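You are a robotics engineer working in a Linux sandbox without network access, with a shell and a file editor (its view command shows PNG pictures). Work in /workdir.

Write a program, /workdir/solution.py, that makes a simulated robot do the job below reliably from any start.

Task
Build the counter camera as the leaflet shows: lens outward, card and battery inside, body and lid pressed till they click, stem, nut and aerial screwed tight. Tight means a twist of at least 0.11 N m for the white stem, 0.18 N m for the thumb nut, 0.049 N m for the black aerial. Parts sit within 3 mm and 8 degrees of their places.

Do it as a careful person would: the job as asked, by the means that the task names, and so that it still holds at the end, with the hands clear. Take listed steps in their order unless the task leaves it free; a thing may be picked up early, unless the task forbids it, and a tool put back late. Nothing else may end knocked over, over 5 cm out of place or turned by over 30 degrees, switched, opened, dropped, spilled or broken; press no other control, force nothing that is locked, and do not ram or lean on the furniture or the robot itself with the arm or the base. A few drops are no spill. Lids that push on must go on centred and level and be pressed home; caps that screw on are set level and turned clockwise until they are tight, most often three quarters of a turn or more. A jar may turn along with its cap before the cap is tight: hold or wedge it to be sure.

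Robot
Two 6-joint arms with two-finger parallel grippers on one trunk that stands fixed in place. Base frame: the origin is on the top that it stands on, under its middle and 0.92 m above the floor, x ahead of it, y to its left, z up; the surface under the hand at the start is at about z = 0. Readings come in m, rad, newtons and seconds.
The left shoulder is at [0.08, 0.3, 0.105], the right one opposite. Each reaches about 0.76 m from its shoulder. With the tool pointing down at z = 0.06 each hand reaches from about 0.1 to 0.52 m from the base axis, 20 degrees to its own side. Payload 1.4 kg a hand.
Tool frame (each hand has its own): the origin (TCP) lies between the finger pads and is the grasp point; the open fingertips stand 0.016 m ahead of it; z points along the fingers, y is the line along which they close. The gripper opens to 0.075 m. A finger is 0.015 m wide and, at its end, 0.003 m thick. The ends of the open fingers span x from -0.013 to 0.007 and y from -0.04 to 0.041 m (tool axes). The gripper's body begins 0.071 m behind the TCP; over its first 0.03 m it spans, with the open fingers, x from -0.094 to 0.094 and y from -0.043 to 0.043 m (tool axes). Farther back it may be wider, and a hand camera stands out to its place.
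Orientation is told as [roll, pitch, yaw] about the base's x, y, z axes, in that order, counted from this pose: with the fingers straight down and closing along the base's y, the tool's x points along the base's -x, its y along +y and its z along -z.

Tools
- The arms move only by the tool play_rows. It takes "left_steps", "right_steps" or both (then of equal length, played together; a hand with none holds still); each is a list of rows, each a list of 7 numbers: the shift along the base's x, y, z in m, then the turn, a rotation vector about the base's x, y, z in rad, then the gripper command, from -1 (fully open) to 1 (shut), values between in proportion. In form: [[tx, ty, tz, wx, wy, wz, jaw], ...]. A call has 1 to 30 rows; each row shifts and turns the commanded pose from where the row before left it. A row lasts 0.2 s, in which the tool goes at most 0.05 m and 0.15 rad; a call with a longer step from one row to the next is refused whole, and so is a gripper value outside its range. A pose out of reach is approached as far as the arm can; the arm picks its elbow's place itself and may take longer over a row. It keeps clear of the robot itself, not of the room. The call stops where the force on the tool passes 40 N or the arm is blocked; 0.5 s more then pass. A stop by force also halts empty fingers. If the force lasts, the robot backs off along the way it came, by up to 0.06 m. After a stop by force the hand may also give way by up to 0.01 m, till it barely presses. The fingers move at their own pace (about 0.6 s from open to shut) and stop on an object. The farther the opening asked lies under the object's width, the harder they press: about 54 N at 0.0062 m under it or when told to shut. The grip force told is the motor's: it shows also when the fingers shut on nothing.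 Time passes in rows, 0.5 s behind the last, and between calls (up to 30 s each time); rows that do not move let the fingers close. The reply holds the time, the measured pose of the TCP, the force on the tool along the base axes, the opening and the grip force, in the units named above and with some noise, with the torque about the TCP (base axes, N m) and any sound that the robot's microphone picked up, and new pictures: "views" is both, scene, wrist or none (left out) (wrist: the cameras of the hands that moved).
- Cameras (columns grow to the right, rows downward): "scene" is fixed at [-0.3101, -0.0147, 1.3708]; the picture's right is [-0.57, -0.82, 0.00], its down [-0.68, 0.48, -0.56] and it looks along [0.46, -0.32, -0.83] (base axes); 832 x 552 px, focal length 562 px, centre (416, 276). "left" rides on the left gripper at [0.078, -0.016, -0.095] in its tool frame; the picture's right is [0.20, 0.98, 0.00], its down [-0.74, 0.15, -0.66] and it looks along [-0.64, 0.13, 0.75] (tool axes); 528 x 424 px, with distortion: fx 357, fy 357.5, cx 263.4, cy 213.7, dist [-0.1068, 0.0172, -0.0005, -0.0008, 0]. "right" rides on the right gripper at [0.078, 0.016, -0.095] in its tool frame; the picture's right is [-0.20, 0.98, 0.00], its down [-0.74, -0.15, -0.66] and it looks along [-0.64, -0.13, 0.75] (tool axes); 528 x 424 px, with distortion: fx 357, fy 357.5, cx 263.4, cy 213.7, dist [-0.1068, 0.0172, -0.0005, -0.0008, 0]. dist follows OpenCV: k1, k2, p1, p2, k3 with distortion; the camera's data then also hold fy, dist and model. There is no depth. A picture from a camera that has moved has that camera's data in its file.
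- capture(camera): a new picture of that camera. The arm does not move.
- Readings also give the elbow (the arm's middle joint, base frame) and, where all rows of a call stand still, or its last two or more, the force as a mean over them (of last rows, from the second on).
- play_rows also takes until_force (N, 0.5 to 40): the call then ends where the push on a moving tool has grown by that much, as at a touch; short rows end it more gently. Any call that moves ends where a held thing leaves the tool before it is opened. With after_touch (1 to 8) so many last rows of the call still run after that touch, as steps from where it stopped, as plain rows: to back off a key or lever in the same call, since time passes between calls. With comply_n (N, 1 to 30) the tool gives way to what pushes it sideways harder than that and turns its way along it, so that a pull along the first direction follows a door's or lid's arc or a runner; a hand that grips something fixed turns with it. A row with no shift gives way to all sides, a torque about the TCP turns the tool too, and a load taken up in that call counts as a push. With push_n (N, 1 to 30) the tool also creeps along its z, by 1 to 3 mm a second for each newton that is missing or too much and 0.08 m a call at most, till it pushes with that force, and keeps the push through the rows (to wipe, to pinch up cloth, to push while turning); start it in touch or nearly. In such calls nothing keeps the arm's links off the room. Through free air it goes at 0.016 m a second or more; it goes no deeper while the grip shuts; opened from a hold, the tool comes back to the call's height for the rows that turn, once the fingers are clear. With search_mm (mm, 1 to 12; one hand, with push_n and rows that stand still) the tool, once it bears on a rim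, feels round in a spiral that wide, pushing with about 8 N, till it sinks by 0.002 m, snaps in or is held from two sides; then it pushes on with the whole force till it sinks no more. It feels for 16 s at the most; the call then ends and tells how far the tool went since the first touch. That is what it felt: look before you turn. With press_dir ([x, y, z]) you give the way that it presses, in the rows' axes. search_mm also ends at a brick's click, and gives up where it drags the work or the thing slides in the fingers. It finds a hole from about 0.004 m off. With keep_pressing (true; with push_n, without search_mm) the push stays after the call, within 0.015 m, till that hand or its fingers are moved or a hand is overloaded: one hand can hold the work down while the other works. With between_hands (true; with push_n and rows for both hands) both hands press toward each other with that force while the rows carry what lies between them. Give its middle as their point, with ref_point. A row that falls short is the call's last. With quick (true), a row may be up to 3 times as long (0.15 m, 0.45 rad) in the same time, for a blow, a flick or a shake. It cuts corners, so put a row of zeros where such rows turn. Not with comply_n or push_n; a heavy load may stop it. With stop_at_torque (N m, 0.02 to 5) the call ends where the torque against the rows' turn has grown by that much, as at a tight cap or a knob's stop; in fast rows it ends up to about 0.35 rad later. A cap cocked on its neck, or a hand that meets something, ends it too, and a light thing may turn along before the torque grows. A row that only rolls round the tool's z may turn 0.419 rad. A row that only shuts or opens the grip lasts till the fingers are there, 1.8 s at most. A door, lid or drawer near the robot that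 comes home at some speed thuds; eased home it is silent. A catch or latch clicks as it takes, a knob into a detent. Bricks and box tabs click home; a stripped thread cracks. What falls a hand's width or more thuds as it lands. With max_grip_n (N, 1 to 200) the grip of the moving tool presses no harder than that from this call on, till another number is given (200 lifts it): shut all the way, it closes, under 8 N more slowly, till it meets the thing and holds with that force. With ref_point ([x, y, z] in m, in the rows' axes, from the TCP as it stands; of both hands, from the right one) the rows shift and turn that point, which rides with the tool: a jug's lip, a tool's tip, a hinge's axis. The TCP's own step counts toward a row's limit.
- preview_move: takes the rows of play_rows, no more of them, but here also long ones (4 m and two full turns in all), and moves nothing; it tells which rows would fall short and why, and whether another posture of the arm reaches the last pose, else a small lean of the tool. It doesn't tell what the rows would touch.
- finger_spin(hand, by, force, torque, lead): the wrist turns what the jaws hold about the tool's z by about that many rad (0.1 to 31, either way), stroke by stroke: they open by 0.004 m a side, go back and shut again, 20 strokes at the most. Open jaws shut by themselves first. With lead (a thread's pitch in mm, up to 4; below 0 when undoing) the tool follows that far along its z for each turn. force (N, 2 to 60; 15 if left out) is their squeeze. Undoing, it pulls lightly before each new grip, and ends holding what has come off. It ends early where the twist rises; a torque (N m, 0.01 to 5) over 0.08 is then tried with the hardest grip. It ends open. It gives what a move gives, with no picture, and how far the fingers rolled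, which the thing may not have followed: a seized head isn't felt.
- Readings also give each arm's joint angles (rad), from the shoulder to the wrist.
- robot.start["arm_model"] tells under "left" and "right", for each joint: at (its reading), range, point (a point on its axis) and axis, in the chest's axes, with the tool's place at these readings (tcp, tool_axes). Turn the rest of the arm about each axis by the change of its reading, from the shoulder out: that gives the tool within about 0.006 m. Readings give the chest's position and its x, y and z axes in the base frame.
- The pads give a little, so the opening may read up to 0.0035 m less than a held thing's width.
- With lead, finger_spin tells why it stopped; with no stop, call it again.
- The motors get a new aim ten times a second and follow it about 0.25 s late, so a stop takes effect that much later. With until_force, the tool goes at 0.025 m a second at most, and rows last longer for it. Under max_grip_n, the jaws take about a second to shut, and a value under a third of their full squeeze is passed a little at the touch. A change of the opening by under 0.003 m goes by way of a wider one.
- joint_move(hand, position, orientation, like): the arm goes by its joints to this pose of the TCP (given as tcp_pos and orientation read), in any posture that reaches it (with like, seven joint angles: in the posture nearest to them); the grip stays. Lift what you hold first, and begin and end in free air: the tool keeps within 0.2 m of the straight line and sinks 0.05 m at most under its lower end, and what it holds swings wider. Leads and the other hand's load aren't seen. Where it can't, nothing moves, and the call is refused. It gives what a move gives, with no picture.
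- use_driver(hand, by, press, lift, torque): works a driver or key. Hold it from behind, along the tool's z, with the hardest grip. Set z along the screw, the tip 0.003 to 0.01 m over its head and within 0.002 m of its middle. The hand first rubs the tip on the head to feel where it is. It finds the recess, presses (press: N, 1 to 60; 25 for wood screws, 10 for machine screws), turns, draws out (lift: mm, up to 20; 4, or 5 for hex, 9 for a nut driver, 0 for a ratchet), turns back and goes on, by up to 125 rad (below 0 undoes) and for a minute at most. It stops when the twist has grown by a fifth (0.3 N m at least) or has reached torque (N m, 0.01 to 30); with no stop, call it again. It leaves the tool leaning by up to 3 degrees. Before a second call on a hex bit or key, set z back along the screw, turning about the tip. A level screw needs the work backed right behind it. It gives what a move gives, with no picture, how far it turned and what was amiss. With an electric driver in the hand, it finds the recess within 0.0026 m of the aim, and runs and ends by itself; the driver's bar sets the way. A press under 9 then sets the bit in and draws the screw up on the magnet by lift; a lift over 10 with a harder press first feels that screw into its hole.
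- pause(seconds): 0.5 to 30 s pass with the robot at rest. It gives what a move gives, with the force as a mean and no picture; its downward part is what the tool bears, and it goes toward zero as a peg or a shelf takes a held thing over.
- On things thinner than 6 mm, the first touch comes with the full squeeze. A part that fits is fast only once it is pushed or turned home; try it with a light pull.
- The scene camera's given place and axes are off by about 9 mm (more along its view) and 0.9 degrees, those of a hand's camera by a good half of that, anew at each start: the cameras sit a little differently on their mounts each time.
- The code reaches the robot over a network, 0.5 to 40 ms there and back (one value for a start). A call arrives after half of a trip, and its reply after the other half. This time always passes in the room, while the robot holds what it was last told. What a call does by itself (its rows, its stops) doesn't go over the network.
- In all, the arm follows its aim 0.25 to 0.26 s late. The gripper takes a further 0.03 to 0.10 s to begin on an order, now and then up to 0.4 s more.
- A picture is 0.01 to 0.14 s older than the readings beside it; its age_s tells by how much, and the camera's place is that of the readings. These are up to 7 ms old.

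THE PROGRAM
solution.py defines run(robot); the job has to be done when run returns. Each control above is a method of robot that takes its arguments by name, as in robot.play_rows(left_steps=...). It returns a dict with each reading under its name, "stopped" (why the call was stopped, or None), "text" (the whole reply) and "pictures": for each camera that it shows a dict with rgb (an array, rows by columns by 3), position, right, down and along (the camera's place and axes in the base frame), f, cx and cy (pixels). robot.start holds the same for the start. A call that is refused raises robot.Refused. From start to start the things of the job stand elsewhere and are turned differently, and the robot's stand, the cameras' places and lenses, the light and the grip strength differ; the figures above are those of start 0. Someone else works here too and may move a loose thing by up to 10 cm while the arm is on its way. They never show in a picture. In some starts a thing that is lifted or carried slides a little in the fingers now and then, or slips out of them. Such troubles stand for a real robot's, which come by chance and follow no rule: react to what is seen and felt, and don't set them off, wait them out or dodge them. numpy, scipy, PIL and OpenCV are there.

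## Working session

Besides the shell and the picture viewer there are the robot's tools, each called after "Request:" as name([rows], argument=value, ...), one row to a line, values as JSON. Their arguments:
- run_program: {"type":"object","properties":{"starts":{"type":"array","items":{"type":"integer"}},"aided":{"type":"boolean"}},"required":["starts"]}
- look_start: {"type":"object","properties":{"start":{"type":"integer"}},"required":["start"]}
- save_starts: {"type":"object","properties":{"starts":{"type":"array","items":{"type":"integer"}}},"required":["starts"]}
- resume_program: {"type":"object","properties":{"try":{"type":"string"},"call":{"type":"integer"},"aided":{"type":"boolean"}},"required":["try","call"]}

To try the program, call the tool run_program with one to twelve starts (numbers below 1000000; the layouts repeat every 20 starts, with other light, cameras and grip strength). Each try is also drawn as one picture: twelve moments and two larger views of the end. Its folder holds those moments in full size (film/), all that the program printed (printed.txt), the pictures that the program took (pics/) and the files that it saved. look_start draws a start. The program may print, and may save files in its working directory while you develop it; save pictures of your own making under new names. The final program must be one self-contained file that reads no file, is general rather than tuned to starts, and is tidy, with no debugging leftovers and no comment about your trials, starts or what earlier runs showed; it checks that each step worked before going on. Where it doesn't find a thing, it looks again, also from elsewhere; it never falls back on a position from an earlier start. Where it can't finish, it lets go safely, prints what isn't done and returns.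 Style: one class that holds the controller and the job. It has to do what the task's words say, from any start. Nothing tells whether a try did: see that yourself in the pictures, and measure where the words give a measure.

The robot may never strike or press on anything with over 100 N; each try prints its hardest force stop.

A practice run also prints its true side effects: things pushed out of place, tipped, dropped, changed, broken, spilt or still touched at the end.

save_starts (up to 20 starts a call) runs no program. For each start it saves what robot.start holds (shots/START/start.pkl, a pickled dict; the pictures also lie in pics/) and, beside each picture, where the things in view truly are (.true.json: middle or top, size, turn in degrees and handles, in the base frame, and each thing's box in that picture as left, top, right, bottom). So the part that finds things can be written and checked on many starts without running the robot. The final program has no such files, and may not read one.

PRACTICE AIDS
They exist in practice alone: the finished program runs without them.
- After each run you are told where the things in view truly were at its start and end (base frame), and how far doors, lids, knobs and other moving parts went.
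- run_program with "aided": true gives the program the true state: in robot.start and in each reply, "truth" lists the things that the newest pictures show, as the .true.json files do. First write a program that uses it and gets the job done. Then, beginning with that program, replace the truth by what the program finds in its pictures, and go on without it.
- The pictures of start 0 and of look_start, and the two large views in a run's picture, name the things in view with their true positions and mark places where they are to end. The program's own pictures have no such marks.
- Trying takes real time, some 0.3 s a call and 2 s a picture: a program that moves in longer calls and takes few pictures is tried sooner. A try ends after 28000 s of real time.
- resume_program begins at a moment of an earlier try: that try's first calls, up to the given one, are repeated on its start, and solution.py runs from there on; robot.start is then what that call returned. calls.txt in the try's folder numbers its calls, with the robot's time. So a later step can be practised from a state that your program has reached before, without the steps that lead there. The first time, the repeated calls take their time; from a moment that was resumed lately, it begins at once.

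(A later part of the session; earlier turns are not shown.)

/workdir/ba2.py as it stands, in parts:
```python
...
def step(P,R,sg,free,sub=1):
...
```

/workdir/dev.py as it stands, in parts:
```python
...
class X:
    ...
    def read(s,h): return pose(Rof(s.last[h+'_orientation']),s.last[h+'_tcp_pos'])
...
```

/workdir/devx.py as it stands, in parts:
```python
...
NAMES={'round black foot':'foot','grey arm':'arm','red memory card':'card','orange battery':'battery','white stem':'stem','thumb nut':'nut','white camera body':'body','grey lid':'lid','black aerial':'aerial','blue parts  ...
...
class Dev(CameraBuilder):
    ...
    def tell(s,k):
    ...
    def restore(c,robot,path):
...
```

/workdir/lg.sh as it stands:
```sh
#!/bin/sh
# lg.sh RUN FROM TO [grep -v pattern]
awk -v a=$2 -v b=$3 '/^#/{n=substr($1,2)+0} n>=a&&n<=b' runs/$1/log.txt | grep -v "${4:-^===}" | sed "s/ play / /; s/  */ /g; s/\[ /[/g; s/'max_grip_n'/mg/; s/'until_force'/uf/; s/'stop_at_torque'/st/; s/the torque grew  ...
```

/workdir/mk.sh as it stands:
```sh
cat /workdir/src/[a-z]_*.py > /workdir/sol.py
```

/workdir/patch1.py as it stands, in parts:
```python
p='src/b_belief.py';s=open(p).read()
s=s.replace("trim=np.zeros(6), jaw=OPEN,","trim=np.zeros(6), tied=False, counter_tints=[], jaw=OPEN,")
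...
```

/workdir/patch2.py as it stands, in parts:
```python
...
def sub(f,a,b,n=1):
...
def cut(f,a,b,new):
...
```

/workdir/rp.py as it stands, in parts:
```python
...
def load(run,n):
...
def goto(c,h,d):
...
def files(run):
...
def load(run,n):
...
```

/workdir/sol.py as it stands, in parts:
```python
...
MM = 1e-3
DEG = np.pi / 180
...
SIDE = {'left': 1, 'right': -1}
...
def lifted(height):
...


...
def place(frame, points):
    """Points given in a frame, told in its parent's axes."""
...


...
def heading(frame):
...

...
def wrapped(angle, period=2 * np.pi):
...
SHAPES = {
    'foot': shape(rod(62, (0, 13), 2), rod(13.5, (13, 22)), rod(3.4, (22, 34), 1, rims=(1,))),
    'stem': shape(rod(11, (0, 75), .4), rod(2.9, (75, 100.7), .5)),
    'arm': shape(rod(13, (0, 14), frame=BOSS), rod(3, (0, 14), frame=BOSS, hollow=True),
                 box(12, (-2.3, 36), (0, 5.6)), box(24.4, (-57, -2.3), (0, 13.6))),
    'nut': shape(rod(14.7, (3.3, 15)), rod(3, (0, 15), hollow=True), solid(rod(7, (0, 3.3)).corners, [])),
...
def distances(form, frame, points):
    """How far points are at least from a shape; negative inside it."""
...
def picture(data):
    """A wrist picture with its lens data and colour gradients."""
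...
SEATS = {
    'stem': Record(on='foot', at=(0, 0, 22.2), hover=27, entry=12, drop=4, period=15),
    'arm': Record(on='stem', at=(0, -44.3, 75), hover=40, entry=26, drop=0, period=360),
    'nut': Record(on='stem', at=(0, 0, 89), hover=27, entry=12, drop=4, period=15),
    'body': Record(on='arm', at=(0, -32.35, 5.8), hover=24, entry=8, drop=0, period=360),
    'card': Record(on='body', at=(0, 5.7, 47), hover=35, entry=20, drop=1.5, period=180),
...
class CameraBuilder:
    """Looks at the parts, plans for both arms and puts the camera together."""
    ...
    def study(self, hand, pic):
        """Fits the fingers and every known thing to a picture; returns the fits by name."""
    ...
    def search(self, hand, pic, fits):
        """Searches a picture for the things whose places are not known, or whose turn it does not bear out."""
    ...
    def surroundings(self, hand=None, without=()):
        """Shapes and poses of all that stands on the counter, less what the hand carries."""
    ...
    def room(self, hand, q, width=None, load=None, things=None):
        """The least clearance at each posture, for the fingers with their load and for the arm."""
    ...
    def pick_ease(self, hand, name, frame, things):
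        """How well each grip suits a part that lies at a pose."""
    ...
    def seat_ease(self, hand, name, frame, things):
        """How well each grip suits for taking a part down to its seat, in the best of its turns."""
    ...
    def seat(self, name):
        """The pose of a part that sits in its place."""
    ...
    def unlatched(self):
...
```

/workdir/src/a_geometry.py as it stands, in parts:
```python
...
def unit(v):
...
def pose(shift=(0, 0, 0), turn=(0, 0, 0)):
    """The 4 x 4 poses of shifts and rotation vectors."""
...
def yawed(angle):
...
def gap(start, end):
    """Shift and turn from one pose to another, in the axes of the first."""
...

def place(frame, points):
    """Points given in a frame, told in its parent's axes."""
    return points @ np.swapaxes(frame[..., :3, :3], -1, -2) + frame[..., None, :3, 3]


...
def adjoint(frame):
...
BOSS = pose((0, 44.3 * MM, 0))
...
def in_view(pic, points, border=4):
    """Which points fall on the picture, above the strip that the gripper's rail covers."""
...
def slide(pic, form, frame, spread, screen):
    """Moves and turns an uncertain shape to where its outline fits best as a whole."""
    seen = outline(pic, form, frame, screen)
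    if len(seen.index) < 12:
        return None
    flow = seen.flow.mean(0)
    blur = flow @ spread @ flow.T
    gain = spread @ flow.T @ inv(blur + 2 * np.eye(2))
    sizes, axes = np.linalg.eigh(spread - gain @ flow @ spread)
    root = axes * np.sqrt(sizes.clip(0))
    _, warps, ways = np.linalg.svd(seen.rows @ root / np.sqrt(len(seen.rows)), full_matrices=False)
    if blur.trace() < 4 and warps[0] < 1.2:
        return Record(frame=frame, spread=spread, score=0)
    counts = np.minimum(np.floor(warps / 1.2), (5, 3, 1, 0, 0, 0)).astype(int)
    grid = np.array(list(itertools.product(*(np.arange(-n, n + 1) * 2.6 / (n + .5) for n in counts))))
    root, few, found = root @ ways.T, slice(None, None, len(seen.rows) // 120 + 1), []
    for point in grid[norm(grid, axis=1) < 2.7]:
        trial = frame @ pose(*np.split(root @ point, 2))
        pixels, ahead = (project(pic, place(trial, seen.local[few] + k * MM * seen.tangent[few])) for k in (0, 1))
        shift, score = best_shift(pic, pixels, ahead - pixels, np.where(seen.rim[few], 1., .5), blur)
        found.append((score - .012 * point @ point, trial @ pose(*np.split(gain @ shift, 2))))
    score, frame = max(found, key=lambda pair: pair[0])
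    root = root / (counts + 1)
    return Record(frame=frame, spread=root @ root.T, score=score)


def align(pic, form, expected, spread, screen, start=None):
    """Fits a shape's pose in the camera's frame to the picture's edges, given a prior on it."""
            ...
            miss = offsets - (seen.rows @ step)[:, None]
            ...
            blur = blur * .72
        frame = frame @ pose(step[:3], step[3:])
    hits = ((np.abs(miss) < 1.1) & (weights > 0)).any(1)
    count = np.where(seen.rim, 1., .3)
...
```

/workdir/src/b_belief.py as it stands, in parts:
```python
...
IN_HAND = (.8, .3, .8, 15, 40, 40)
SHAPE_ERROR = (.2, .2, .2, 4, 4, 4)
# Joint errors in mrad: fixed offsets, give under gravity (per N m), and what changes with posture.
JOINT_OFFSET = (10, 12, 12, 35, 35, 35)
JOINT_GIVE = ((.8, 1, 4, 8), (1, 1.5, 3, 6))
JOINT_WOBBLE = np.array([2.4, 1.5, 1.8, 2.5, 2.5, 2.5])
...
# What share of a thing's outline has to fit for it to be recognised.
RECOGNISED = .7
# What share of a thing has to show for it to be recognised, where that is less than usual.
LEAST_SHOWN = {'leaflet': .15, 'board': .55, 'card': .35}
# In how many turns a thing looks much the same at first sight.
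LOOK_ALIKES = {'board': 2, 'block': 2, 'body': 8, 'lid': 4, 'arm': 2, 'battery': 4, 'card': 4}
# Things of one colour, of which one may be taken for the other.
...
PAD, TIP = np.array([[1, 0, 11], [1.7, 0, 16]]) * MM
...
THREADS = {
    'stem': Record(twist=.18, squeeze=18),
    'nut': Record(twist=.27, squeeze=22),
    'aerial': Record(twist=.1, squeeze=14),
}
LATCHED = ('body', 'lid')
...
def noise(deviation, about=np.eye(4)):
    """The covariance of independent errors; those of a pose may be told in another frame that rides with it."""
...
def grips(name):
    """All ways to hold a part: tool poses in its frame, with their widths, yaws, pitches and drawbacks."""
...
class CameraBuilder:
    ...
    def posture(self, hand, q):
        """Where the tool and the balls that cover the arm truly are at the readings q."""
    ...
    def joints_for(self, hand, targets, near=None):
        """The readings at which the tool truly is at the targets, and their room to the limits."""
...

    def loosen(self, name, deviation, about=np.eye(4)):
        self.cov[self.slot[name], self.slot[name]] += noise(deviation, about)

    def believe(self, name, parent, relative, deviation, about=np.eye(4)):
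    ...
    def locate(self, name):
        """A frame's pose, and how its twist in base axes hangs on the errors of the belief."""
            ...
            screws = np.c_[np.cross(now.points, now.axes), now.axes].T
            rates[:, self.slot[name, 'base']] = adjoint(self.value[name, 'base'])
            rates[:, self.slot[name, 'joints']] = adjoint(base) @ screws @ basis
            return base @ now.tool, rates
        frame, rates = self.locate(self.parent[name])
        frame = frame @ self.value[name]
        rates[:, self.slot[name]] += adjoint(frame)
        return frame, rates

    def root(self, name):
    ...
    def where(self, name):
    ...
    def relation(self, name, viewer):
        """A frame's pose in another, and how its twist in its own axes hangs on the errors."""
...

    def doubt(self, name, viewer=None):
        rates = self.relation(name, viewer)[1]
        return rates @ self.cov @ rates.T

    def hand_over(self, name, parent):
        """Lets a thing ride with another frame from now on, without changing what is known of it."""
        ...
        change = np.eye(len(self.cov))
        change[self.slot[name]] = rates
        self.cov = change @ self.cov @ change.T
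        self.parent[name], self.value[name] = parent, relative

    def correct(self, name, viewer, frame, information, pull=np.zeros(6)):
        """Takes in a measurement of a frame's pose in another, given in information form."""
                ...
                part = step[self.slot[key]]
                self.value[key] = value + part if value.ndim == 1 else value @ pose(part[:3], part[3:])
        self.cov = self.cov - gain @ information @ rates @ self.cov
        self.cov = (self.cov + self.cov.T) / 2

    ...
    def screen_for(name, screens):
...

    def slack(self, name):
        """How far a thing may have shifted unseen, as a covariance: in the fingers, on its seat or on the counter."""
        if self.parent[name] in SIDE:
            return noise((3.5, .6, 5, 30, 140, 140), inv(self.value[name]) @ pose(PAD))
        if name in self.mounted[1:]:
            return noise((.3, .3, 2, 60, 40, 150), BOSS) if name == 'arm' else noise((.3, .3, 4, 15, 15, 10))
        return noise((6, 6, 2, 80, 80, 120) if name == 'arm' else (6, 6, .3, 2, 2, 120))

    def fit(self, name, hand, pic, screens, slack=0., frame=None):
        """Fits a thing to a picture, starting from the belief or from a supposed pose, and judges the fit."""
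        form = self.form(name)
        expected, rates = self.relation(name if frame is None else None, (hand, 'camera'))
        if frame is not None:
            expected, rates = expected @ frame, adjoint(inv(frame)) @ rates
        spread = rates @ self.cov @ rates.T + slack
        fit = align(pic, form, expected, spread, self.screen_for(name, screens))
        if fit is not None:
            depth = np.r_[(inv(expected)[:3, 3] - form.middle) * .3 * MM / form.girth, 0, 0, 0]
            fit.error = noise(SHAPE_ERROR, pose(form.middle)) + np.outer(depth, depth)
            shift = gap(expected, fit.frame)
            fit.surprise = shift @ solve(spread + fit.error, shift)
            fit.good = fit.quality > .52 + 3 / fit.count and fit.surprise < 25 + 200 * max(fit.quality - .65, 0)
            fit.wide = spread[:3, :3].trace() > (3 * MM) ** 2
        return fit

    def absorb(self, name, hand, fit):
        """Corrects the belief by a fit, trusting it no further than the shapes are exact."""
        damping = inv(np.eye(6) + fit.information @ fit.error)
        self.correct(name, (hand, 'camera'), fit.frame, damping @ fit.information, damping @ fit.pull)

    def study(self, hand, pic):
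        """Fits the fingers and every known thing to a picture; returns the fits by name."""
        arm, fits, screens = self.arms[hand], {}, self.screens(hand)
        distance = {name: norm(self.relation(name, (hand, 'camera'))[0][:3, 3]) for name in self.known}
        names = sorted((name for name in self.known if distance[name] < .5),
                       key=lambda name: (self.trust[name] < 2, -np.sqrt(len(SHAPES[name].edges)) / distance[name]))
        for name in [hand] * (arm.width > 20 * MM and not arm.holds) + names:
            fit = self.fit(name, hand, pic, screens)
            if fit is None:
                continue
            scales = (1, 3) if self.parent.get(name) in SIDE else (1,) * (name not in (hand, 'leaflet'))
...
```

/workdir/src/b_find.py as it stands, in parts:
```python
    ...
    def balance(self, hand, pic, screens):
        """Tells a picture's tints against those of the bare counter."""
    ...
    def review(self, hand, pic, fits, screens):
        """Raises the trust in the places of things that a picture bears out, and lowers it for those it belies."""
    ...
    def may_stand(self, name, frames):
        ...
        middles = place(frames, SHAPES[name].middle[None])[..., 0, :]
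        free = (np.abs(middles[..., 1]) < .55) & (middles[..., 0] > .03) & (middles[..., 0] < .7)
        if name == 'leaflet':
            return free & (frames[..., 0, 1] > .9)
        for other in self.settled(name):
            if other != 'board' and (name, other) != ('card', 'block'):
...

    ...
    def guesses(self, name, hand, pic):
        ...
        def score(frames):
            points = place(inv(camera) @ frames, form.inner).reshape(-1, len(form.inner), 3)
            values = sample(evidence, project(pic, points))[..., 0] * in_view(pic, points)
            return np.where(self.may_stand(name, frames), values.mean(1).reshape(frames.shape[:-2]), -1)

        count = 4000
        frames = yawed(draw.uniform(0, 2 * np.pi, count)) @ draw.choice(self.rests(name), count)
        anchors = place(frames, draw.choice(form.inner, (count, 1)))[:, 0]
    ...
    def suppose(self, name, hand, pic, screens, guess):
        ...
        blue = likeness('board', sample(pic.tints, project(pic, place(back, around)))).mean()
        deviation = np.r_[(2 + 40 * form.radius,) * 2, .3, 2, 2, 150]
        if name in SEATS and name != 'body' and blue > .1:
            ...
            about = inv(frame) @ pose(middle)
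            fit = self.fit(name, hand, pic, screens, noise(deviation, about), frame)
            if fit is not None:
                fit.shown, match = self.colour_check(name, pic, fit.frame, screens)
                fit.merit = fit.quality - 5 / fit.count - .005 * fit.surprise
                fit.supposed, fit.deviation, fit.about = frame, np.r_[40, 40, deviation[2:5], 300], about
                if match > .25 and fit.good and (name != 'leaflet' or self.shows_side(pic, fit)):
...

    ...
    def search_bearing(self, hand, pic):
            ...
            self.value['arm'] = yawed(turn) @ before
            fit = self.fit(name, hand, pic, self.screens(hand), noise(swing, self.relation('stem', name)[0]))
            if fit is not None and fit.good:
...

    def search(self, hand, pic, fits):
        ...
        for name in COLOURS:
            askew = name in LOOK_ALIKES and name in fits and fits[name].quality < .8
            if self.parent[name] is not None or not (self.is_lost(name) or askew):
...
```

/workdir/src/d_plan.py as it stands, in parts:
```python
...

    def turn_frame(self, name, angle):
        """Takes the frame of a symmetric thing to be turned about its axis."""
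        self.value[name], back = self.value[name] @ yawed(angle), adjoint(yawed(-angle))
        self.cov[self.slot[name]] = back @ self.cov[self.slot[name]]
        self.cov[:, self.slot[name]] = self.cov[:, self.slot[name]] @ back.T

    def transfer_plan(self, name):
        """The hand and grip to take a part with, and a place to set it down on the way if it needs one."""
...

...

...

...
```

```bash
cd /workdir && W=140 ./lg.sh 019_start29 622 631 look; W=140 ./lg.sh 019_start29 726 748 look; echo; W=140 ./lg.sh 019_start35 686 695 look; W=140 ./lg.sh 019_start35 840 862 look; echo;  W=140 ./lg.sh 019_start32 727 735 look; W=140 ./lg.sh 019_start32 858 872 look
```

```text
#622 l n2 [188.2 -11.8 202.8] F[-2 1 -3] M-0.02 w13.4 g16 {uf: 12} 
#625 l n1 [187.9 -12 202.8] F[-0 0 -0] M-0.01 w20.5 g0 
#626 l n5 [188.9 -10.2 247.6] F[-2 2 -3] M0.05 w20.5 g0 
#629 l n19 [325.7 374.4 241.3] F[0 0 1] M-0.01 w20.5 g0 heard: pop
HEARD 629 ['pop'] 1
#630 r n9 [187.5 -14 272.8] F[0 0 1] M0.03 w75.3 g0 
#631 r n1 [187.4 -13.9 272.9] F[0 1 -1] M0.01 w25.1 g0 
#728 r n1 [187.6 -13.2 202.3] F[0 -0 0] M0.02 w13.6 g11 {mg: 14.0} 
#729 r n10 [188.2 -12.9 203.6] F[1 -2 -2] M0.14 w13.7 g11 {st: 0.1} 
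#730 r n1 [189 -13.5 203.4] F[-0 -1 -1] M0.08 w23.6 g0 
#731 r n11 [187.3 -13 203.8] F[1 2 3] M-0.08 w23.6 g0 
stroke 731 aerial 6 False sq14 rise 0.8 foot 30.0
#734 r n1 [187.4 -13.3 202.6] F[1 -1 -0] M0.03 w13.0 g17 {mg: 17.5} 
#735 r n10 [187.8 -13.3 202.8] F[-1 -1 -0] M-0.10 w13.1 g16 {st: 0.1} STOP 3 (right): TQ
#736 r n1 [187.7 -13.3 202.8] F[0 0 -0] M0.04 w23.1 g0 
#737 r n1 [186.3 -13 203.2] F[1 2 4] M-0.03 w23.1 g0 
stroke 737 aerial 6 True sq18 rise 0.7 foot 30.0
#740 r n1 [186.6 -13.4 202.8] F[-0 -1 0] M0.03 w13.3 g17 {mg: 21.0} 
#741 r n10 [188.3 -14 203.3] F[-1 -1 -2] M-0.14 w12.8 g17 {st: 0.1} STOP 3 (right): TQ
#742 r n1 [187.3 -13.4 203.4] F[-0 1 -1] M-0.01 w22.7 g0 
#743 r n3 [183.8 -13.1 202.4] F[-2 -1 -1] M0.00 w22.7 g0 
stroke 743 aerial 6 True sq21 rise 0.6 foot 30.0
#746 r n9 [187.2 -14.7 201.5] F[-1 -2 -2] M0.04 w22.7 g0 
#747 r n8 [186.1 -13.8 271.4] F[-1 -2 -2] M0.05 w22.7 g0 
#748 r n16 [327.3 -361.7 230.1] F[0 -0 0] M0.01 w22.7 g0 

#686 l n4 [269.6 4 205.7] F[0 -1 -0] M-0.01 w13.2 g17 head pan, tilt: [0.442, 1.161]
FEEL 685 aerial [0.1 0 15.2 -0.2 -0.3 -1.5] True 1 -> [0.1 -0 7.5]
#687 l n3 [269.7 4 201.8] F[1 0 2] M-0.02 w13.2 g16 {uf: 12} head pan, tilt: [0.442, 1.161]
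#690 l n1 [270.1 3.8 200.6] F[0 -1 0] M0.03 w19.8 g0 head pan, tilt: [0.442, 1.161]
#691 l n5 [270.5 3.7 244.2] F[-1 1 -3] M0.00 w19.8 g0 head pan, tilt: [0.442, 1.161]
#694 l n17 [334.7 361.4 242.6] F[0 1 2] M0.01 w19.8 g0 head pan, tilt: [0.442, 1.161] | heard: pop
HEARD 694 ['pop'] 1
#695 r n12 [268.9 0.8 271.9] F[-2 -2 -2] M0.00 w75.0 g0 head pan, tilt: [0.442, 1.161]
#840 l n2 [316.3 13.1 193.5] F[-2 3 13] M-0.03 w0.0 g0 head pan, tilt: [0.442, 1.161]
#841 l n2 [319.9 12.7 193.1] F[-3 4 13] M-0.05 w0.0 g0 head pan, tilt: [0.442, 1.161]
#842 l n2 [336.5 8.6 189.6] F[2 0 12] M0.00 w0.0 g0 head pan, tilt: [0.442, 1.161]
#843 l n1 [348.9 11 185.3] F[2 0 11] M0.00 w0.0 g0 head pan, tilt: [0.442, 1.161]
#844 l n17 [353.7 10.2 189.2] F[-1 0 1] M-0.01 w0.0 g0 head pan, tilt: [0.442, 1.161]
#845 l n4 [356.1 10.9 217.1] F[-0 1 -2] M0.00 w0.0 g0 head pan, tilt: [0.442, 1.161]
REARM 845 lid 0.005
PRINT Setback: no hand has room to get there
=== snapshot back845 call 845 cpu272
REARM 845 aerial 0.008
#846 l n14 [336.2 364.9 240.1] F[0 -1 -0] M-0.04 w0.0 g0 head pan, tilt: [0.442, 1.161]
#847 r n18 [270.4 2.9 248.5] F[-1 -1 -0] M0.01 w29.6 g0 head pan, tilt: [0.442, 1.161]
#849 r n1 [271.1 3.8 248.3] F[1 3 4] M0.04 w29.6 g0 head pan, tilt: [0.442, 1.161]
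#850 r n5 [270.8 2.8 199.3] F[-1 -1 -0] M-0.04 w29.6 g0 {uf: 15} head pan, tilt: [0.442, 1.161]
#852 r n1 [270.3 4.4 201 ] F[0 -0 -0] M0.02 w29.6 g0 head pan, tilt: [0.442, 1.161]
#853 r n1 [269.8 4.1 204 ] F[2 2 1] M0.01 w13.0 g16 {mg: 20} head pan, tilt: [0.442, 1.161]
#854 r n1 [270.1 4 203.8] F[-1 -0 1] M0.02 w12.7 g31 {mg: 40} head pan, tilt: [0.442, 1.161]
#855 r n2 [270 3.1 207.1] F[2 2 1] M-0.01 w12.7 g32 head pan, tilt: [0.442, 1.161]
#856 r n1 [269.7 2.7 209.1] F[-0 0 -3] M0.00 w12.7 g30 head pan, tilt: [0.442, 1.161]
#857 r n1 [270.4 3.5 215.1] F[2 3 -0] M-0.01 w12.7 g31 head pan, tilt: [0.442, 1.161]
#858 r n3 [270.2 3.5 203.8] F[1 1 1] M0.00 w12.7 g32 head pan, tilt: [0.442, 1.161]
#859 r n2 [269.6 3.6 202.1] F[-1 -0 3] M-0.05 w12.7 g32 head pan, tilt: [0.442, 1.161] | heard: snap
HEARD 859 ['snap'] 2
#860 r n1 [269.9 3.4 202.6] F[0 -0 0] M0.00 w12.7 g31 head pan, tilt: [0.442, 1.161]
#861 r n1 [269.9 3.4 202.5] F[1 0 -0] M-0.01 w23.9 g0 head pan, tilt: [0.442, 1.161]
#862 r n5 [269.9 3.5 246.9] F[-2 -1 -3] M-0.03 w23.9 g0 head pan, tilt: [0.442, 1.161]
DONE aerial [271 4 210] y99 | true [274, 11, 209] -68.0 0 rise 0.6 foot 176 stem-foot 15 arm-stem -91 nut-stem -83 aerial-body -168
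=== snapshot retighten call 862 cpu275
BEARINGS [102.1 102 102.4 102.2 102.1 99.4]
FINAL foot 176 stem-foot 15 arm-stem -91 nut-stem -83 aerial-body -168
PRINT The camera is built.

#728 l n1 [303.2 52.3 215.7] F[0 0 0] M0.00 w13.2 g19 
#729 l n1 [303.2 53.5 212.1] F[2 -1 2] M0.00 w13.2 g18 
#730 l n1 [303.2 52.8 212.8] F[1 1 1] M0.04 w13.3 g19 
#733 l n4 [303.2 53 207.3] F[3 -2 2] M-0.02 w13.2 g18 
FEEL 732 aerial [-0.3 -0.4 13.1 -0.5 -1 3.9] True 1 -> [0.1 -0.5 7.7]
#734 l n2 [303.3 52.5 204.6] F[1 -1 1] M-0.04 w13.3 g18 {uf: 12} heard: pop
HEARD 734 ['pop'] 1
#858 l n6 [290.5 87.3 210.8] F[0 -1 0] M0.03 w72.1 g0 
#860 l n1 [291.4 89.2 210.3] F[-0 0 -1] M0.04 w72.1 g0 
#861 l n4 [292 89.3 177.6] F[1 -0 0] M0.05 w72.1 g0 {uf: 15} 
ADOPT 862 block [174 -74 10] y-91 | true [185, -70, 10] -90.0 0 merit 0.74
#863 l n1 [291.8 89.7 178.2] F[0 0 0] M-0.01 w55.5 g41 {mg: 40} 
#864 l n1 [291.8 89.7 178.2] F[0 -1 1] M0.00 w55.5 g40 {mg: 40} 
#865 l n2 [291.4 89.5 180.3] F[-1 1 -4] M-0.03 w55.5 g40 
#866 l n1 [291.2 89.4 182.3] F[1 -1 -1] M0.00 w55.5 g40 
#867 l n1 [291.3 89.7 183.6] F[-1 0 -2] M0.05 w55.5 g40 
#868 l n3 [290.9 89.9 178.9] F[-3 2 -2] M-0.04 w55.5 g40 
#869 l n2 [291.1 90.1 177.4] F[-0 -1 4] M-0.02 w55.5 g40 heard: snap
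HEARD 869 ['snap'] 2
#870 l n2 [291.4 90 178.2] F[1 -0 3] M0.04 w55.5 g41 
#871 l n1 [291.3 90 178.1] F[-0 0 1] M0.01 w66.3 g0 
#872 l n4 [290.6 90 210.8] F[-2 1 -1] M0.00 w66.3 g0 
DONE aerial [303 53 209] y-162 | true [315, 56, 209] -58.0 0 rise -0.1 foot -71 stem-foot -18 arm-stem -73 nut-stem -47 aerial-body 104
=== snapshot retighten call 872 cpu232
BEARINGS [-160.4 -161 -161.1 -160.8 -160.8 -161.3]
FINAL foot -71 stem-foot -18 arm-stem -73 nut-stem -47 aerial-body 104
PRINT The camera is built.
```

```bash
cd /workdir && grep "bearing\|DONE\|PICK" runs/019_start30/log.txt | cut -c1-150; cat > t6.py <<'E'
from rp import *
c=Dev.restore(None,'runs/019_start30/snap_card.pkl');name='card'
things=c.surroundings(without=[name]);g=grips(name)
print(c.tell('card'),c.tell('body'))
print('yaw',(g.yaws/DEG).round(),'\npitch',(g.pitches/DEG).round())
for h in SIDE:
    print(h,'lying',c.pick_ease(h,name,c.where(name),things).round(1));print(h,'seat ',c.seat_ease(h,name,c.seat(name),things).round(1))
    tools=lifted(np.array([0,HOVER,2.5*HOVER]))[:,None]@c.where(name)@g.tools;q,m=c.joints_for(h,tools);print(' margin',(m.min(0)*100).round());print(' j5',(np.abs(q[...,4]-np.pi/2).max(0)*100).round())
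    tools=c.seat(name)@lifted(np.array([1.5,35])*MM)[:,None]@g.tools;q,m=c.joints_for(h,tools);print(' smargin',(m.min(0)*100).round());print(' sj5',(np.abs(q[...,4]-np.pi/2).max(0)*100).round())
print(c.arms['left'].limits)
c=Dev.restore(None,'runs/019_start34/snap_back237.pkl');h='left';a=c.arms[h];tool,balls=c.posture(h,a.q)
print(a.q.round(2),tool[:3,3]*1e3,c.room(h,a.q))
for k,(f,T) in enumerate(c.zones):
    d=distances(f,T,balls)-a.radii;print(k,d.argmin(),round(d.min()*1e3),balls[d.argmin()]*1e3)
E
python3 t6.py; grep -h "would meet" runs/01[5-9]*/log.txt | grep -v "162.8" | cut -c1-220 | head
```

```text
PICK 161 left stem yaw 45 pitch 10
DONE stem [276 109  72] y2 t0 | true [289, 112, 73] -73.0 0 rise 0.0 foot -89 stem-foot 16
bearing -180
PICK 284 left arm yaw 90 pitch 20
DONE arm [243 146 100] y-147 t6 | true [266, 149, 101] -147.0 6 rise -2.4 foot -89 stem-foot 16 arm-stem -74
PICK 470 left nut yaw 150 pitch 10
DONE nut [264 106 118] y-150 t0 | true [289, 112, 119] -143.0 0 rise 0.0 foot -89 stem-foot 13 arm-stem -78 nut-stem -67
PICK 641 left body yaw 90 pitch 30
DONE body [233 176 139] y-154 t1 | true [256, 180, 139] -154.0 0 rise 0.7 foot -89 stem-foot 13 arm-stem -78 nut-stem -67
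card [ 167 -148   22] y-87 t0 | true [194, -141, 24] -86.0 0 body [233 176 139] y-154 t1 | true [256, 180, 139] -154.0 0
yaw [  0. 180.  90. 270.   0. 180.  90. 270.   0. 180.  90. 270.   0. 180.  90. 270.   0. 180.  90. 270.] 
pitch [ 0.  0.  0.  0. 10. 10. 10. 10. 20. 20. 20. 20. 30. 30. 30. 30. 40. 40. 40. 40.]
left lying [-4.2 -4.2 -0.2 -3.3 -1.1 -4.2 -0.3 -0.1 -1.  -4.2 -2.  -0.6 -0.5 -4.2 -3.5 -4.2  0.1 -4.2 -5.  -4.2]
left seat  [-1.  -1.  -1.  -1.  -0.5 -0.5 -0.3 -0.3 -0.3 -0.3  0.3  0.3 -0.2 -0.2  0.6  0.6 -0.1 -0.1  0.6  0.6]
 margin [-100. -100.    1.   11.   23. -100.   10.    3.   58. -100.   16.  -10.   89. -100.   20. -100.  118. -100.   21. -100.]
 j5 [ 0.  0.  0.  1.  3.  4. 17. 17.  7. 29. 35. 33. 11. 34. 52. 49. 15. 48. 70. 64.]
 smargin [-100. -100. -100. -100. -100.   -8.   -2. -100. -100.   -2.   11. -100. -100.    1.   24. -100. -100.    2.   36. -100.]
 sj5 [ 1.  0.  0.  1. 15. 15.  8. 13. 28. 31. 18. 26. 42. 50. 31. 49. 58. 69. 46. 75.]
right lying [-4.2  1.   1.  -0.4 -4.2  1.   1.  -4.2 -4.2  1.   1.  -4.2 -4.2  0.9  1.  -4.2 -4.2 -1.   1.  -4.2]
right seat  [-1. -1. -1. -1. -1. -1. -1. -1. -1. -1. -1. -1. -1. -1. -1. -1. -1. -1. -1. -1.]
 margin [-100.   44.   43.   -4. -100.   53.   50. -100. -100.   61.   56. -100. -100.   53.   58. -100. -100.   44.   52. -100.]
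 j5 [ 2.  2.  2.  2.  9. 12. 11. 16. 18. 26. 26. 27. 25. 42. 44. 35. 30. 61. 64. 42.]
 smargin [-100. -100. -100. -100. -100. -100. -100. -100. -100. -100. -100. -100. -100. -100. -100. -100. -100. -100. -100. -100.]
 sj5 [ 5.  1.  1.  4. 20. 10. 16. 15. 35. 22. 32. 28. 49. 35. 46. 42. 63. 49. 60. 57.]
[[-2.6 -1.5  0.  -1.5  0.  -2.1]
 [ 3.   2.1  3.1  1.5  3.1  2.1]]
[ 0.5 -0.6  2.4  1.2  1.2 -1.2] [163.3 220.9  69.6] (array([0.]), array([0.]))
0 2 37 [-58.6 357.9 319.2]
1 32 30 [142.9 267.7 144.9]
2 14 385 [161.8 167.4 173. ]
3 10 409 [211.2 198.4 246.8]
4 1 35 [-32.6 343.  275.8]
5 15 328 [181.4 163.1 173. ]
#228 t416 play l n4 [156.7 360.7  40.1] F[-0.  0.  0.] M-0.01 w24.8 g32 {'until_force': 10} left hand out of reach, approached as far as the arm can: row 1 (row 1: the arm would meet the robot's body; short by 0.008 m an
#239 t442 play l n4 [162.7 218.7  58.6] F[0. 0. 1.] M-0.01 w74.8 g0  left hand out of reach, approached as far as the arm can: row 1 (row 1: the arm would meet the robot's body; short by 0.011 m and 0.052 rad)
#240 t443 play l n4 [162.7 218.7  58.6] F[ 0. -0.  1.] M0.03 w74.8 g0  left hand out of reach, approached as far as the arm can: row 1 (row 1: the arm would meet the robot's body; short by 0.011 m and 0.052 rad)
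#241 t444 play l n4 [162.7 218.7  58.6] F[0. 0. 0.] M-0.03 w74.8 g0  left hand out of reach, approached as far as the arm can: row 1 (row 1: the arm would meet the robot's body; short by 0.011 m and 0.052 rad)
#628 t1032 play r n1 [  64.9 -131.7   21.2] F[-1.  2.  9.] M0.02 w74.2 g0  right hand out of reach, approached as far as the arm can: row 1 (row 1: the arm would meet the robot's body; short by 0.004 m and 0.017 rad) | h
#629 t1033 play r n1 [  64.8 -131.7   21.2] F[-1.  3.  8.] M0.02 w74.2 g0  right hand out of reach, approached as far as the arm can: row 1 (row 1: the arm would meet the robot's body; short by 0.011 m and 0.035 rad) | h
#630 t1034 play r n1 [  64.8 -131.7   21.2] F[-1.  3.  9.] M-0.01 w74.2 g0  right hand out of reach, approached as far as the arm can: row 1 (row 1: the arm would meet the robot's body; short by 0.01 m and 0.035 rad) | h
#631 t1035 play r n1 [  64.8 -131.7   21.2] F[-1.  2.  8.] M0.04 w74.2 g0  right hand out of reach, approached as far as the arm can: row 1 (row 1: the arm would meet the robot's body; short by 0.011 m and 0.035 rad) | h
#632 t1035 play r n1 [  64.9 -131.4   21.3] F[-1.  2.  8.] M0.04 w74.2 g0  right hand out of reach, approached as far as the arm can: row 1 (row 1: the arm would meet the robot's body; short by 0.01 m and 0.035 rad) | he
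```

Request:
save_starts(starts=[20,21,22,23,24,25,26,27,28,29,30,31,32,33,34,35])

```text
shots/20: start.pkl, pics/000_scene.true.json, pics/000_right.true.json, pics/000_left.true.json
shots/21: start.pkl, pics/000_scene.true.json, pics/000_right.true.json, pics/000_left.true.json
shots/22: start.pkl, pics/000_scene.true.json, pics/000_right.true.json, pics/000_left.true.json
shots/23: start.pkl, pics/000_scene.true.json, pics/000_right.true.json, pics/000_left.true.json
shots/24: start.pkl, pics/000_scene.true.json, pics/000_right.true.json, pics/000_left.true.json
shots/25: start.pkl, pics/000_scene.true.json, pics/000_right.true.json, pics/000_left.true.json
shots/26: start.pkl, pics/000_scene.true.json, pics/000_right.true.json, pics/000_left.true.json
shots/27: start.pkl, pics/000_scene.true.json, pics/000_right.true.json, pics/000_left.true.json
shots/28: start.pkl, pics/000_scene.true.json, pics/000_right.true.json, pics/000_left.true.json
shots/29: start.pkl, pics/000_scene.true.json, pics/000_right.true.json, pics/000_left.true.json
shots/30: start.pkl, pics/000_scene.true.json, pics/000_right.true.json, pics/000_left.true.json
shots/31: start.pkl, pics/000_scene.true.json, pics/000_right.true.json, pics/000_left.true.json
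shots/32: start.pkl, pics/000_scene.true.json, pics/000_right.true.json, pics/000_left.true.json
shots/33: start.pkl, pics/000_scene.true.json, pics/000_right.true.json, pics/000_left.true.json
shots/34: start.pkl, pics/000_scene.true.json, pics/000_right.true.json, pics/000_left.true.json
shots/35: start.pkl, pics/000_scene.true.json, pics/000_right.true.json, pics/000_left.true.json
```

```bash
cd /workdir && for r in runs/019_start* runs/015_start*; do echo $r; grep "^DONE" $r/log.txt | sed 's/DONE //; s/rise.*//; s/y-*[0-9]* t[0-9]*//; s/| true//; s/\] *-*[0-9.]* [0-9]*/]/2' | python3 -c "
import sys,re
o=[]
for l in sys.stdin:
    v=list(map(int,re.findall(r'-?\d+',l)))
    if len(v)>=6:o.append('%s %d,%d,%d'%(l.split()[0][:3],v[0]-v[3],v[1]-v[4],v[2]-v[5]))
print('   ',' | '.join(o))"; done
```

```text
runs/019_start28
    ste 0,-12,-1 | arm 0,-15,0 | nut -1,-14,-1 | bod -1,-15,1 | car -1,-14,0 | bat -1,-14,0
runs/019_start29
    ste -9,1,0 | arm -8,3,0 | nut -7,2,0 | bod -8,4,2 | car -8,2,0 | bat -9,2,0 | lid -8,3,0 | aer -8,1,1
runs/019_start30
    ste -13,-3,-1 | arm -23,-3,-1 | nut -25,-6,-1 | bod -23,-4,0
runs/019_start31
    ste 6,7,-1 | arm 3,6,0
runs/019_start32
    ste -11,-4,0 | arm -14,-1,0 | nut -13,-4,0 | bod -13,-2,2 | car -12,-3,0 | bat -13,-3,0 | lid -13,-3,1 | aer -12,-3,0
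runs/019_start33
    
runs/019_start34
    ste -2,-1,-1
runs/019_start35
    ste -5,-10,-1 | arm -5,-10,0 | nut -5,-9,-1 | bod -2,-9,1 | car -4,-10,0 | bat -4,-10,-1 | lid -4,-11,0 | aer -3,-7,1
runs/015_start20
    ste 8,-4,-1 | arm 1,-4,0 | nut -1,0,0 | bod -2,-1,1 | car -3,0,-1 | bat -2,-1,-1 | lid -4,1,0
runs/015_start21
    ste -1,0,-1
runs/015_start22
    ste 10,-8,-1 | arm 14,-7,0 | nut 13,-12,-1 | bod 12,-12,1 | car 13,-11,-1 | bat 13,-10,-1
runs/015_start23
    ste 3,0,0 | arm 16,-6,2 | nut 1,0,-1 | bod 2,1,1 | car 2,0,0 | bat 2,0,-1 | lid -1,0,0
runs/015_start24
    ste -3,1,-1 | arm -6,2,1 | nut -8,1,-1 | bod -11,2,1 | car -10,2,0 | bat -9,0,-1 | lid -10,1,0 | aer -13,2,1
runs/015_start25
    ste 4,4,-1 | arm 4,3,0 | nut 6,2,-2 | bod 4,2,1 | car 5,3,0 | bat 4,4,-1
runs/015_start26
    ste 7,-6,-1 | arm 3,-5,0 | nut 2,-6,-1
runs/015_start27
    ste 3,-10,-1 | arm 3,-5,0 | nut 1,-8,-1 | bod 1,-6,1 | car 0,-7,0 | bat 1,-6,0 | lid 0,-6,0 | aer 2,-6,0
```

```bash
cd /workdir && rm -rf src_old4 && cp -r src src_old4 && cp sol.py sol_old4.py && cat patch2.py && cat > sv.py <<'E'
"""replay the survey pictures of runs: sv.py module maxpics run..."""
import sys,importlib
m=importlib.import_module(sys.argv[1]);sys.modules['sol']=m
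from rp import *
PER={'foot':1e-3,'stem':1e-3,'nut':1e-3,'aerial':1e-3,'lid':180,'battery':180,'card':180}
for run in sys.argv[3:]:
    s=int(run.split('start')[1]);st=pickle.load(open(f'shots/{s}/start.pkl','rb'));c=CameraBuilder(Record(start=st));t=time.time()
    T={}
    for f in glob.glob(f'shots/{s}/pics/*.true.json'):
        J=json.load(open(f))
        for o in (J if isinstance(J,list) else J.get('things',J.get('truth'))):
            if o['name'] in NAMES:T[NAMES[o['name']]]=o
    log=open(f'runs/{run}/log.txt').read();end=re.search(r'snapshot stem call (\d+)',log);end=int(end[1]) if end else 999
    for k,a,y in re.findall(r'^    (\w+) .*true (\[.*\]) (\S+)',log,re.M):T[k]={'centre':np.array(eval(a))*MM,'yaw':float(y)}
    cam={h:c.value[h,'camera'].copy() for h in SIDE}
    import rp;rp.nominal=lambda h:cam[h]
    ev=[];ad=c.adopt;S=[];done=None
    def err(k):return (place(c.where(k),SHAPES[k].middle[None]*(0,0,1))[0]-T[k]['centre'])*1e3
    def adopt(k,h,f):
        ad(k,h,f)
        if k in T:
            d=norm(err(k));y=abs(wrapped(heading(c.where(k))/DEG-T[k]['yaw'],PER.get(k,360)))
            if d>35 or y>14:ev.append('%d:%s(BAD d%d y%d m%.2f)'%(i,k[:4],d,y,f.merit));return
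        if k in('leaflet','body'):ev.append('%d:%s'%(i,k[:4]))
    c.adopt=adopt
    for i,n in enumerate([n for n in files(run) if n<=end][:int(sys.argv[2])]):
        h,d=load(run,n);rp.goto(c,h,d);pic=picture(d);fits=c.study(h,pic);c.search(h,pic,fits)
        first=[f for k,f in fits.items() if k in SEATS and f.good and c.trust[k]>2][:1];S+=[f.surprise for f in first]
        if done is None and min(c.trust.values())>=2:done=i
    E=np.array([err(k) for k in c.known if k in T and k not in('leaflet','board')])
    print(run,'n%d done@%s t%.0f'%(i+1,done,time.time()-t),'mean',np.median(E,0),'spread %.1f'%np.sqrt(((E-np.median(E,0))**2).sum(1).mean()),'surp',np.percentile(S or [0],[50,90]),*ev,[k for k in c.trust if c.trust[k]<2],flush=True)
E
python3 -c "
import json;J=json.load(open('shots/30/pics/000_scene.true.json'));print(type(J),J[0] if isinstance(J,list) else list(J))"
export OMP_NUM_THREADS=1; (python3 sv.py sol_old4 45 019_start30 019_start28 019_start33 > /tmp/a1 2>&1 & python3 sv.py sol_old4 45 019_start32 019_start35 015_start24 > /tmp/a2 2>&1; wait); cat /tmp/a1 /tmp/a2
```

```text
import re
def sub(f,a,b,n=1):
    s=open('src/'+f).read(); assert s.count(a)>=1,(f,a); open('src/'+f,'w').write(s.replace(a,b) if n==0 else s.replace(a,b,n))
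def cut(f,a,b,new):
    s=open('src/'+f).read(); i=s.index(a); j=s.index(b,i) if b else len(s); open('src/'+f,'w').write(s[:i]+new+s[j:])
<class 'dict'> ['time_s', 'things']
019_start30 n45 done@None t59 mean [-15.5  -1.5  -0.3] spread 1.2 surp [1.8 4.6] 8:body 24:leaf ['lid']
019_start28 n41 done@13 t30 mean [ 5.3 -9.5 -0.2] spread 2.2 surp [2.1 7.9] 2:leaf 5:body []
019_start33 n45 done@None t98 mean [ 2.6 -5.1  0.1] spread 280.8 surp [ 5.6 16. ] 0:lid(BAD d377 y45 m0.66) 1:leaf 19:lid(BAD d792 y15 m0.65) ['body', 'lid']
019_start32 n45 done@None t39 mean [-13.6   0.8  -0.7] spread 1.1 surp [2.5 5.7] 2:body 12:boar(BAD d11 y179 m0.72) ['leaflet']
019_start35 n45 done@42 t49 mean [-5.7  0.6 -0.6] spread 3.6 surp [3.3 9.3] 3:body 27:leaf []
015_start24 n45 done@None t88 mean [  0.5 -10.4  -0.2] spread 3.6 surp [ 2.5 12.2] 21:lid(BAD d9 y89 m0.83) 30:body ['aerial', 'leaflet']
```

```bash
cd /workdir && cat > p1.py <<'E'
from patch2 import *
B='b_belief.py'
sub(B,'''SHAPE_ERROR = (.2, .2, .2, 4, 4, 4)
''','''SHAPE_ERROR = (.2, .2, .2, 4, 4, 4)
# How many times less exact than that some shapes are.
ROUGH = {'board': 6, 'leaflet': 15}
''')
sub(B,'''    def loosen(self, name, deviation, about=np.eye(4)):
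        self.cov[self.slot[name], self.slot[name]] += noise(deviation, about)
''','''    def doubts(self, name, deviation, about=np.eye(4)):
        """Errors of one block as a covariance of the whole belief; those of a pose are kept in its parent's axes."""
        cov, value = np.zeros_like(self.cov), self.value[name]
        cov[self.slot[name], self.slot[name]] = noise(deviation, value @ about if value.ndim == 2 else None)
        return cov

    def loosen(self, name, deviation, about=np.eye(4)):
        self.cov += self.doubts(name, deviation, about)
''')
sub(B,"rates[:, self.slot[name, 'base']] = adjoint(self.value[name, 'base'])","rates[:, self.slot[name, 'base']] = np.eye(6)")
sub(B,'''        frame, rates = self.locate(self.parent[name])
        frame = frame @ self.value[name]
        rates[:, self.slot[name]] += adjoint(frame)
        return frame, rates
''','''        origin, rates = self.locate(self.parent[name])
        rates[:, self.slot[name]] += adjoint(origin)
        return origin @ self.value[name], rates
''')
sub(B,'''    def doubt(self, name, viewer=None):
        rates = self.relation(name, viewer)[1]
        return rates @ self.cov @ rates.T

''','')
sub(B,"change[self.slot[name]] = rates\n","change[self.slot[name]] = adjoint(relative) @ rates\n")
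sub(B,'''                self.value[key] = value + part if value.ndim == 1 else value @ pose(part[:3], part[3:])
''','''                self.value[key] = value + part if value.ndim == 1 else nudged(value, adjoint(inv(value)) @ part)
''')
sub('a_geometry.py','''def place(frame, points):''','''def nudged(frame, step):
    """A pose moved by a shift and a turn in its own axes."""
    return frame @ pose(step[:3], step[3:])


def place(frame, points):''')
sub('a_geometry.py',"trial = frame @ pose(*np.split(root @ point, 2))","trial = nudged(frame, root @ point)")
sub('a_geometry.py',"trial @ pose(*np.split(gain @ shift, 2))","nudged(trial, gain @ shift)")
sub('a_geometry.py',"frame = frame @ pose(step[:3], step[3:])\n    hits","frame = nudged(frame, step)\n    hits")
cut('d_plan.py','    def turn_frame(','    def transfer_plan','''    def turn_frame(self, name, angle):
        """Takes the frame of a symmetric thing to be turned about its axis."""
        self.value[name] = self.value[name] @ yawed(angle)

''')
cut(B,'    def slack(self, name)',None,'''    def slack(self, name):
        """How far a thing and its carriers may have shifted unseen: in the fingers, on a seat or on the counter."""
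        if self.parent[name] in SIDE:
            return self.doubts(name, (3.5, .6, 5, 30, 140, 140), inv(self.value[name]) @ pose(PAD))
        if self.parent[name] is None:
            tilt = (2, 80, 80) if name == 'arm' else (.3, 2, 2)
            return self.doubts(name, (6, 6, *tilt, 120 * (name not in ROUND)))
        if name == 'arm':
            own = self.doubts(name, (0, 0, 0, 0, 0, 100) if 'nut' in self.done else (.3, .3, 2, 60, 40, 150), BOSS)
        else:
            fast = name in self.done and (name in THREADS or name in LATCHED and not self.unlatched())
            own = self.doubts(name, (.3, .3, 4, 15, 15, 10)) * (not fast)
        return own + .3 * self.slack(self.parent[name])

    def fit(self, name, hand, pic, screens, slack=0., guess=None):
        """Fits a thing to a picture, starting from the belief or from a guess at its pose, and judges the fit."""
        form = self.form(name)
        expected, rates = self.relation(None if guess else name, (hand, 'camera'))
        if guess:
            expected, rates = expected @ guess.frame, adjoint(inv(guess.frame)) @ rates
        spread = rates @ (self.cov + slack) @ rates.T + (guess.spread if guess else 0)
        fit = align(pic, form, expected, spread, self.screen_for(name, screens))
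        if fit is not None:
            depth = np.r_[(inv(expected)[:3, 3] - form.middle) * .3 * MM / form.girth, 0, 0, 0]
            fit.error = ROUGH.get(name, 1) ** 2 * noise(SHAPE_ERROR, pose(form.middle)) + np.outer(depth, depth)
            shift = gap(expected, fit.frame)
            fit.surprise = shift @ solve(spread + fit.error, shift)
            fit.good = fit.quality > .52 + 3 / fit.count and fit.surprise < 25 + 200 * max(fit.quality - .65, 0)
            fit.clear = fit.good and fit.quality > CLEAR.get(name, .75) and fit.surprise < 16
            fit.wide = spread[:3, :3].trace() > (3 * MM) ** 2
        return fit

    def absorb(self, name, hand, fit):
        """Corrects the belief by a fit, trusting it no further than the shapes are exact and the outline fits."""
        error = fit.error * (1 + 25 * max(CLEAR.get(name, .75) - fit.quality, 0)) ** 2
        damping = inv(np.eye(6) + fit.information @ error)
        self.correct(name, (hand, 'camera'), fit.frame, damping @ fit.information, damping @ fit.pull)

    def refit(self, name, hand, pic, screens, anchored):
        """Fits a thing that is not quite where it was expected: it may have shifted, or the camera may be off."""
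        best, widening = self.fit(name, hand, pic, screens), 0
        if best is None or best.clear or best.count < 20 or name in (hand, 'leaflet'):
            return best
        slack = self.slack(name)
        if not anchored and self.parent[name] != hand:
            slack = slack + self.doubts((hand, 'joints'), np.r_[np.zeros(10), 4 * JOINT_WOBBLE])
        count, needed = best.count, max(best.quality + (.06 if best.surprise < 16 else -.03), CLEAR.get(name, .75) - .1)
        for scale in (1, 3) if self.parent[name] in SIDE or not anchored else (1,):
            fit = self.fit(name, hand, pic, screens, scale ** 2 * slack)
            if fit is not None and fit.good and fit.quality > max(needed, .6 + 4 / fit.count) and fit.count > .7 * count:
                best, widening, needed = fit, scale ** 2 * slack, fit.quality + .06
        self.cov += widening
        return best

    def study(self, hand, pic):
        """Fits the fingers and every known thing to a picture, the clear cases first; returns the fits by name."""
        arm, fits, screens = self.arms[hand], {}, self.screens(hand)
        distance = {name: norm(self.relation(name, (hand, 'camera'))[0][:3, 3]) for name in self.known}
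        names = sorted((name for name in self.known if distance[name] < .5),
                       key=lambda name: (self.trust[name] < 2, -np.sqrt(len(SHAPES[name].edges)) / distance[name]))
        queue, anchored = [hand] * (arm.width > 20 * MM and not arm.holds) + names, False
        for name in queue:
            first = name not in fits
            fit = self.fit(name, hand, pic, screens) if first else self.refit(name, hand, pic, screens, anchored)
            if fit is None:
                continue
            fits[name] = fit
            if first and not fit.clear:
                queue.append(name)
            elif fit.good:
                self.absorb(name, hand, fit)
                anchored |= fit.count > 60 and name not in (hand, arm.holds, *ROUGH)
                screens = self.screens(hand) if fit.wide else screens
        self.balance(hand, pic, screens)
        self.review(hand, pic, fits, screens)
        return fits
''')
sub(B,'''RECOGNISED = .7
''','''RECOGNISED = .7
# What share of the outline fits in a clear case, where that is less than three quarters.
CLEAR = {'nut': .65, 'board': .6, 'foot': .7, 'arm': .72}
ROUND = ('foot', 'stem', 'nut', 'aerial')
''')
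F='b_find.py'
sub(F,'''            fit = self.fit(name, hand, pic, screens, noise(deviation, about), frame)
''','''            fit = self.fit(name, hand, pic, screens, guess=Record(frame=frame, spread=noise(deviation, about)))
''')
sub(F,".3, 2, 2, 150]",".3, 2, 2, 150 * (name not in ROUND)]")
sub(F,"np.r_[40, 40, deviation[2:5], 300], about","np.r_[40, 40, deviation[2:] * (1, 1, 1, 2)], about")
sub(F,"fit = self.fit(name, hand, pic, self.screens(hand), noise(swing, self.relation('stem', name)[0]))","fit = self.fit(name, hand, pic, self.screens(hand), self.doubts('arm', swing, BOSS))")
sub(F,"(middles[..., 0] < .7)\n        if name == 'leaflet':\n            return free & (frames[..., 0, 1] > .9)","(middles[..., 0] < .7)\n        if name == 'leaflet':\n            return free & (frames[..., 0, 1] > .97)\n        free &= middles[..., 0] < .6")
sub(F,'''[..., 0] * in_view(pic, points)
''','''[..., 0] * in_view(pic, points)
            if name == 'leaflet':
                facing = unit(np.cross(points[:, 1] - points[:, 0], points[:, 2] - points[:, 0]))
                values = values * np.abs(points @ facing[..., None])[..., 0] * .15 / norm(points, axis=2) ** 3
''')
sub(F,"askew = name in LOOK_ALIKES and name in fits and fits[name].quality < .8","askew = name in LOOK_ALIKES and name in fits and fits[name].quality < .8 and fits[name].count > 50")
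E
python3 p1.py && sh mk.sh && export OMP_NUM_THREADS=1; (python3 sv.py sol 45 019_start30 019_start28 019_start33 > /tmp/a1 2>&1 & python3 sv.py sol 45 019_start32 019_start35 015_start24 > /tmp/a2 2>&1; wait); cat /tmp/a1 /tmp/a2
```

```text
019_start30 n45 done@None t60 mean [-16.4  -3.3  -0.3] spread 1.1 surp [2.4 5.4] 8:body ['lid', 'leaflet']
019_start28 n41 done@14 t35 mean [ 1.  -3.5 -0.2] spread 4.1 surp [1.9 5.1] 5:body 8:leaf []
019_start33 n45 done@None t85 mean [-4.6  0.3 -0.4] spread 1.9 surp [1.  7.6] 0:lid(BAD d377 y45 m0.66) 1:batt(BAD d47 y31 m0.71) 3:leaf ['body']
019_start32 n45 done@35 t35 mean [-11.3  -1.6  -0.6] spread 0.9 surp [2.1 5. ] 2:body 10:leaf 12:boar(BAD d10 y179 m0.73) []
019_start35 n45 done@42 t48 mean [-6.8  0.7 -0.3] spread 3.5 surp [2.2 5.2] 3:body 24:leaf []
015_start24 n45 done@None t61 mean [-0.3 -3.2 -0.2] spread 1.8 surp [2.9 8.4] 0:leaf 15:body ['arm']
```

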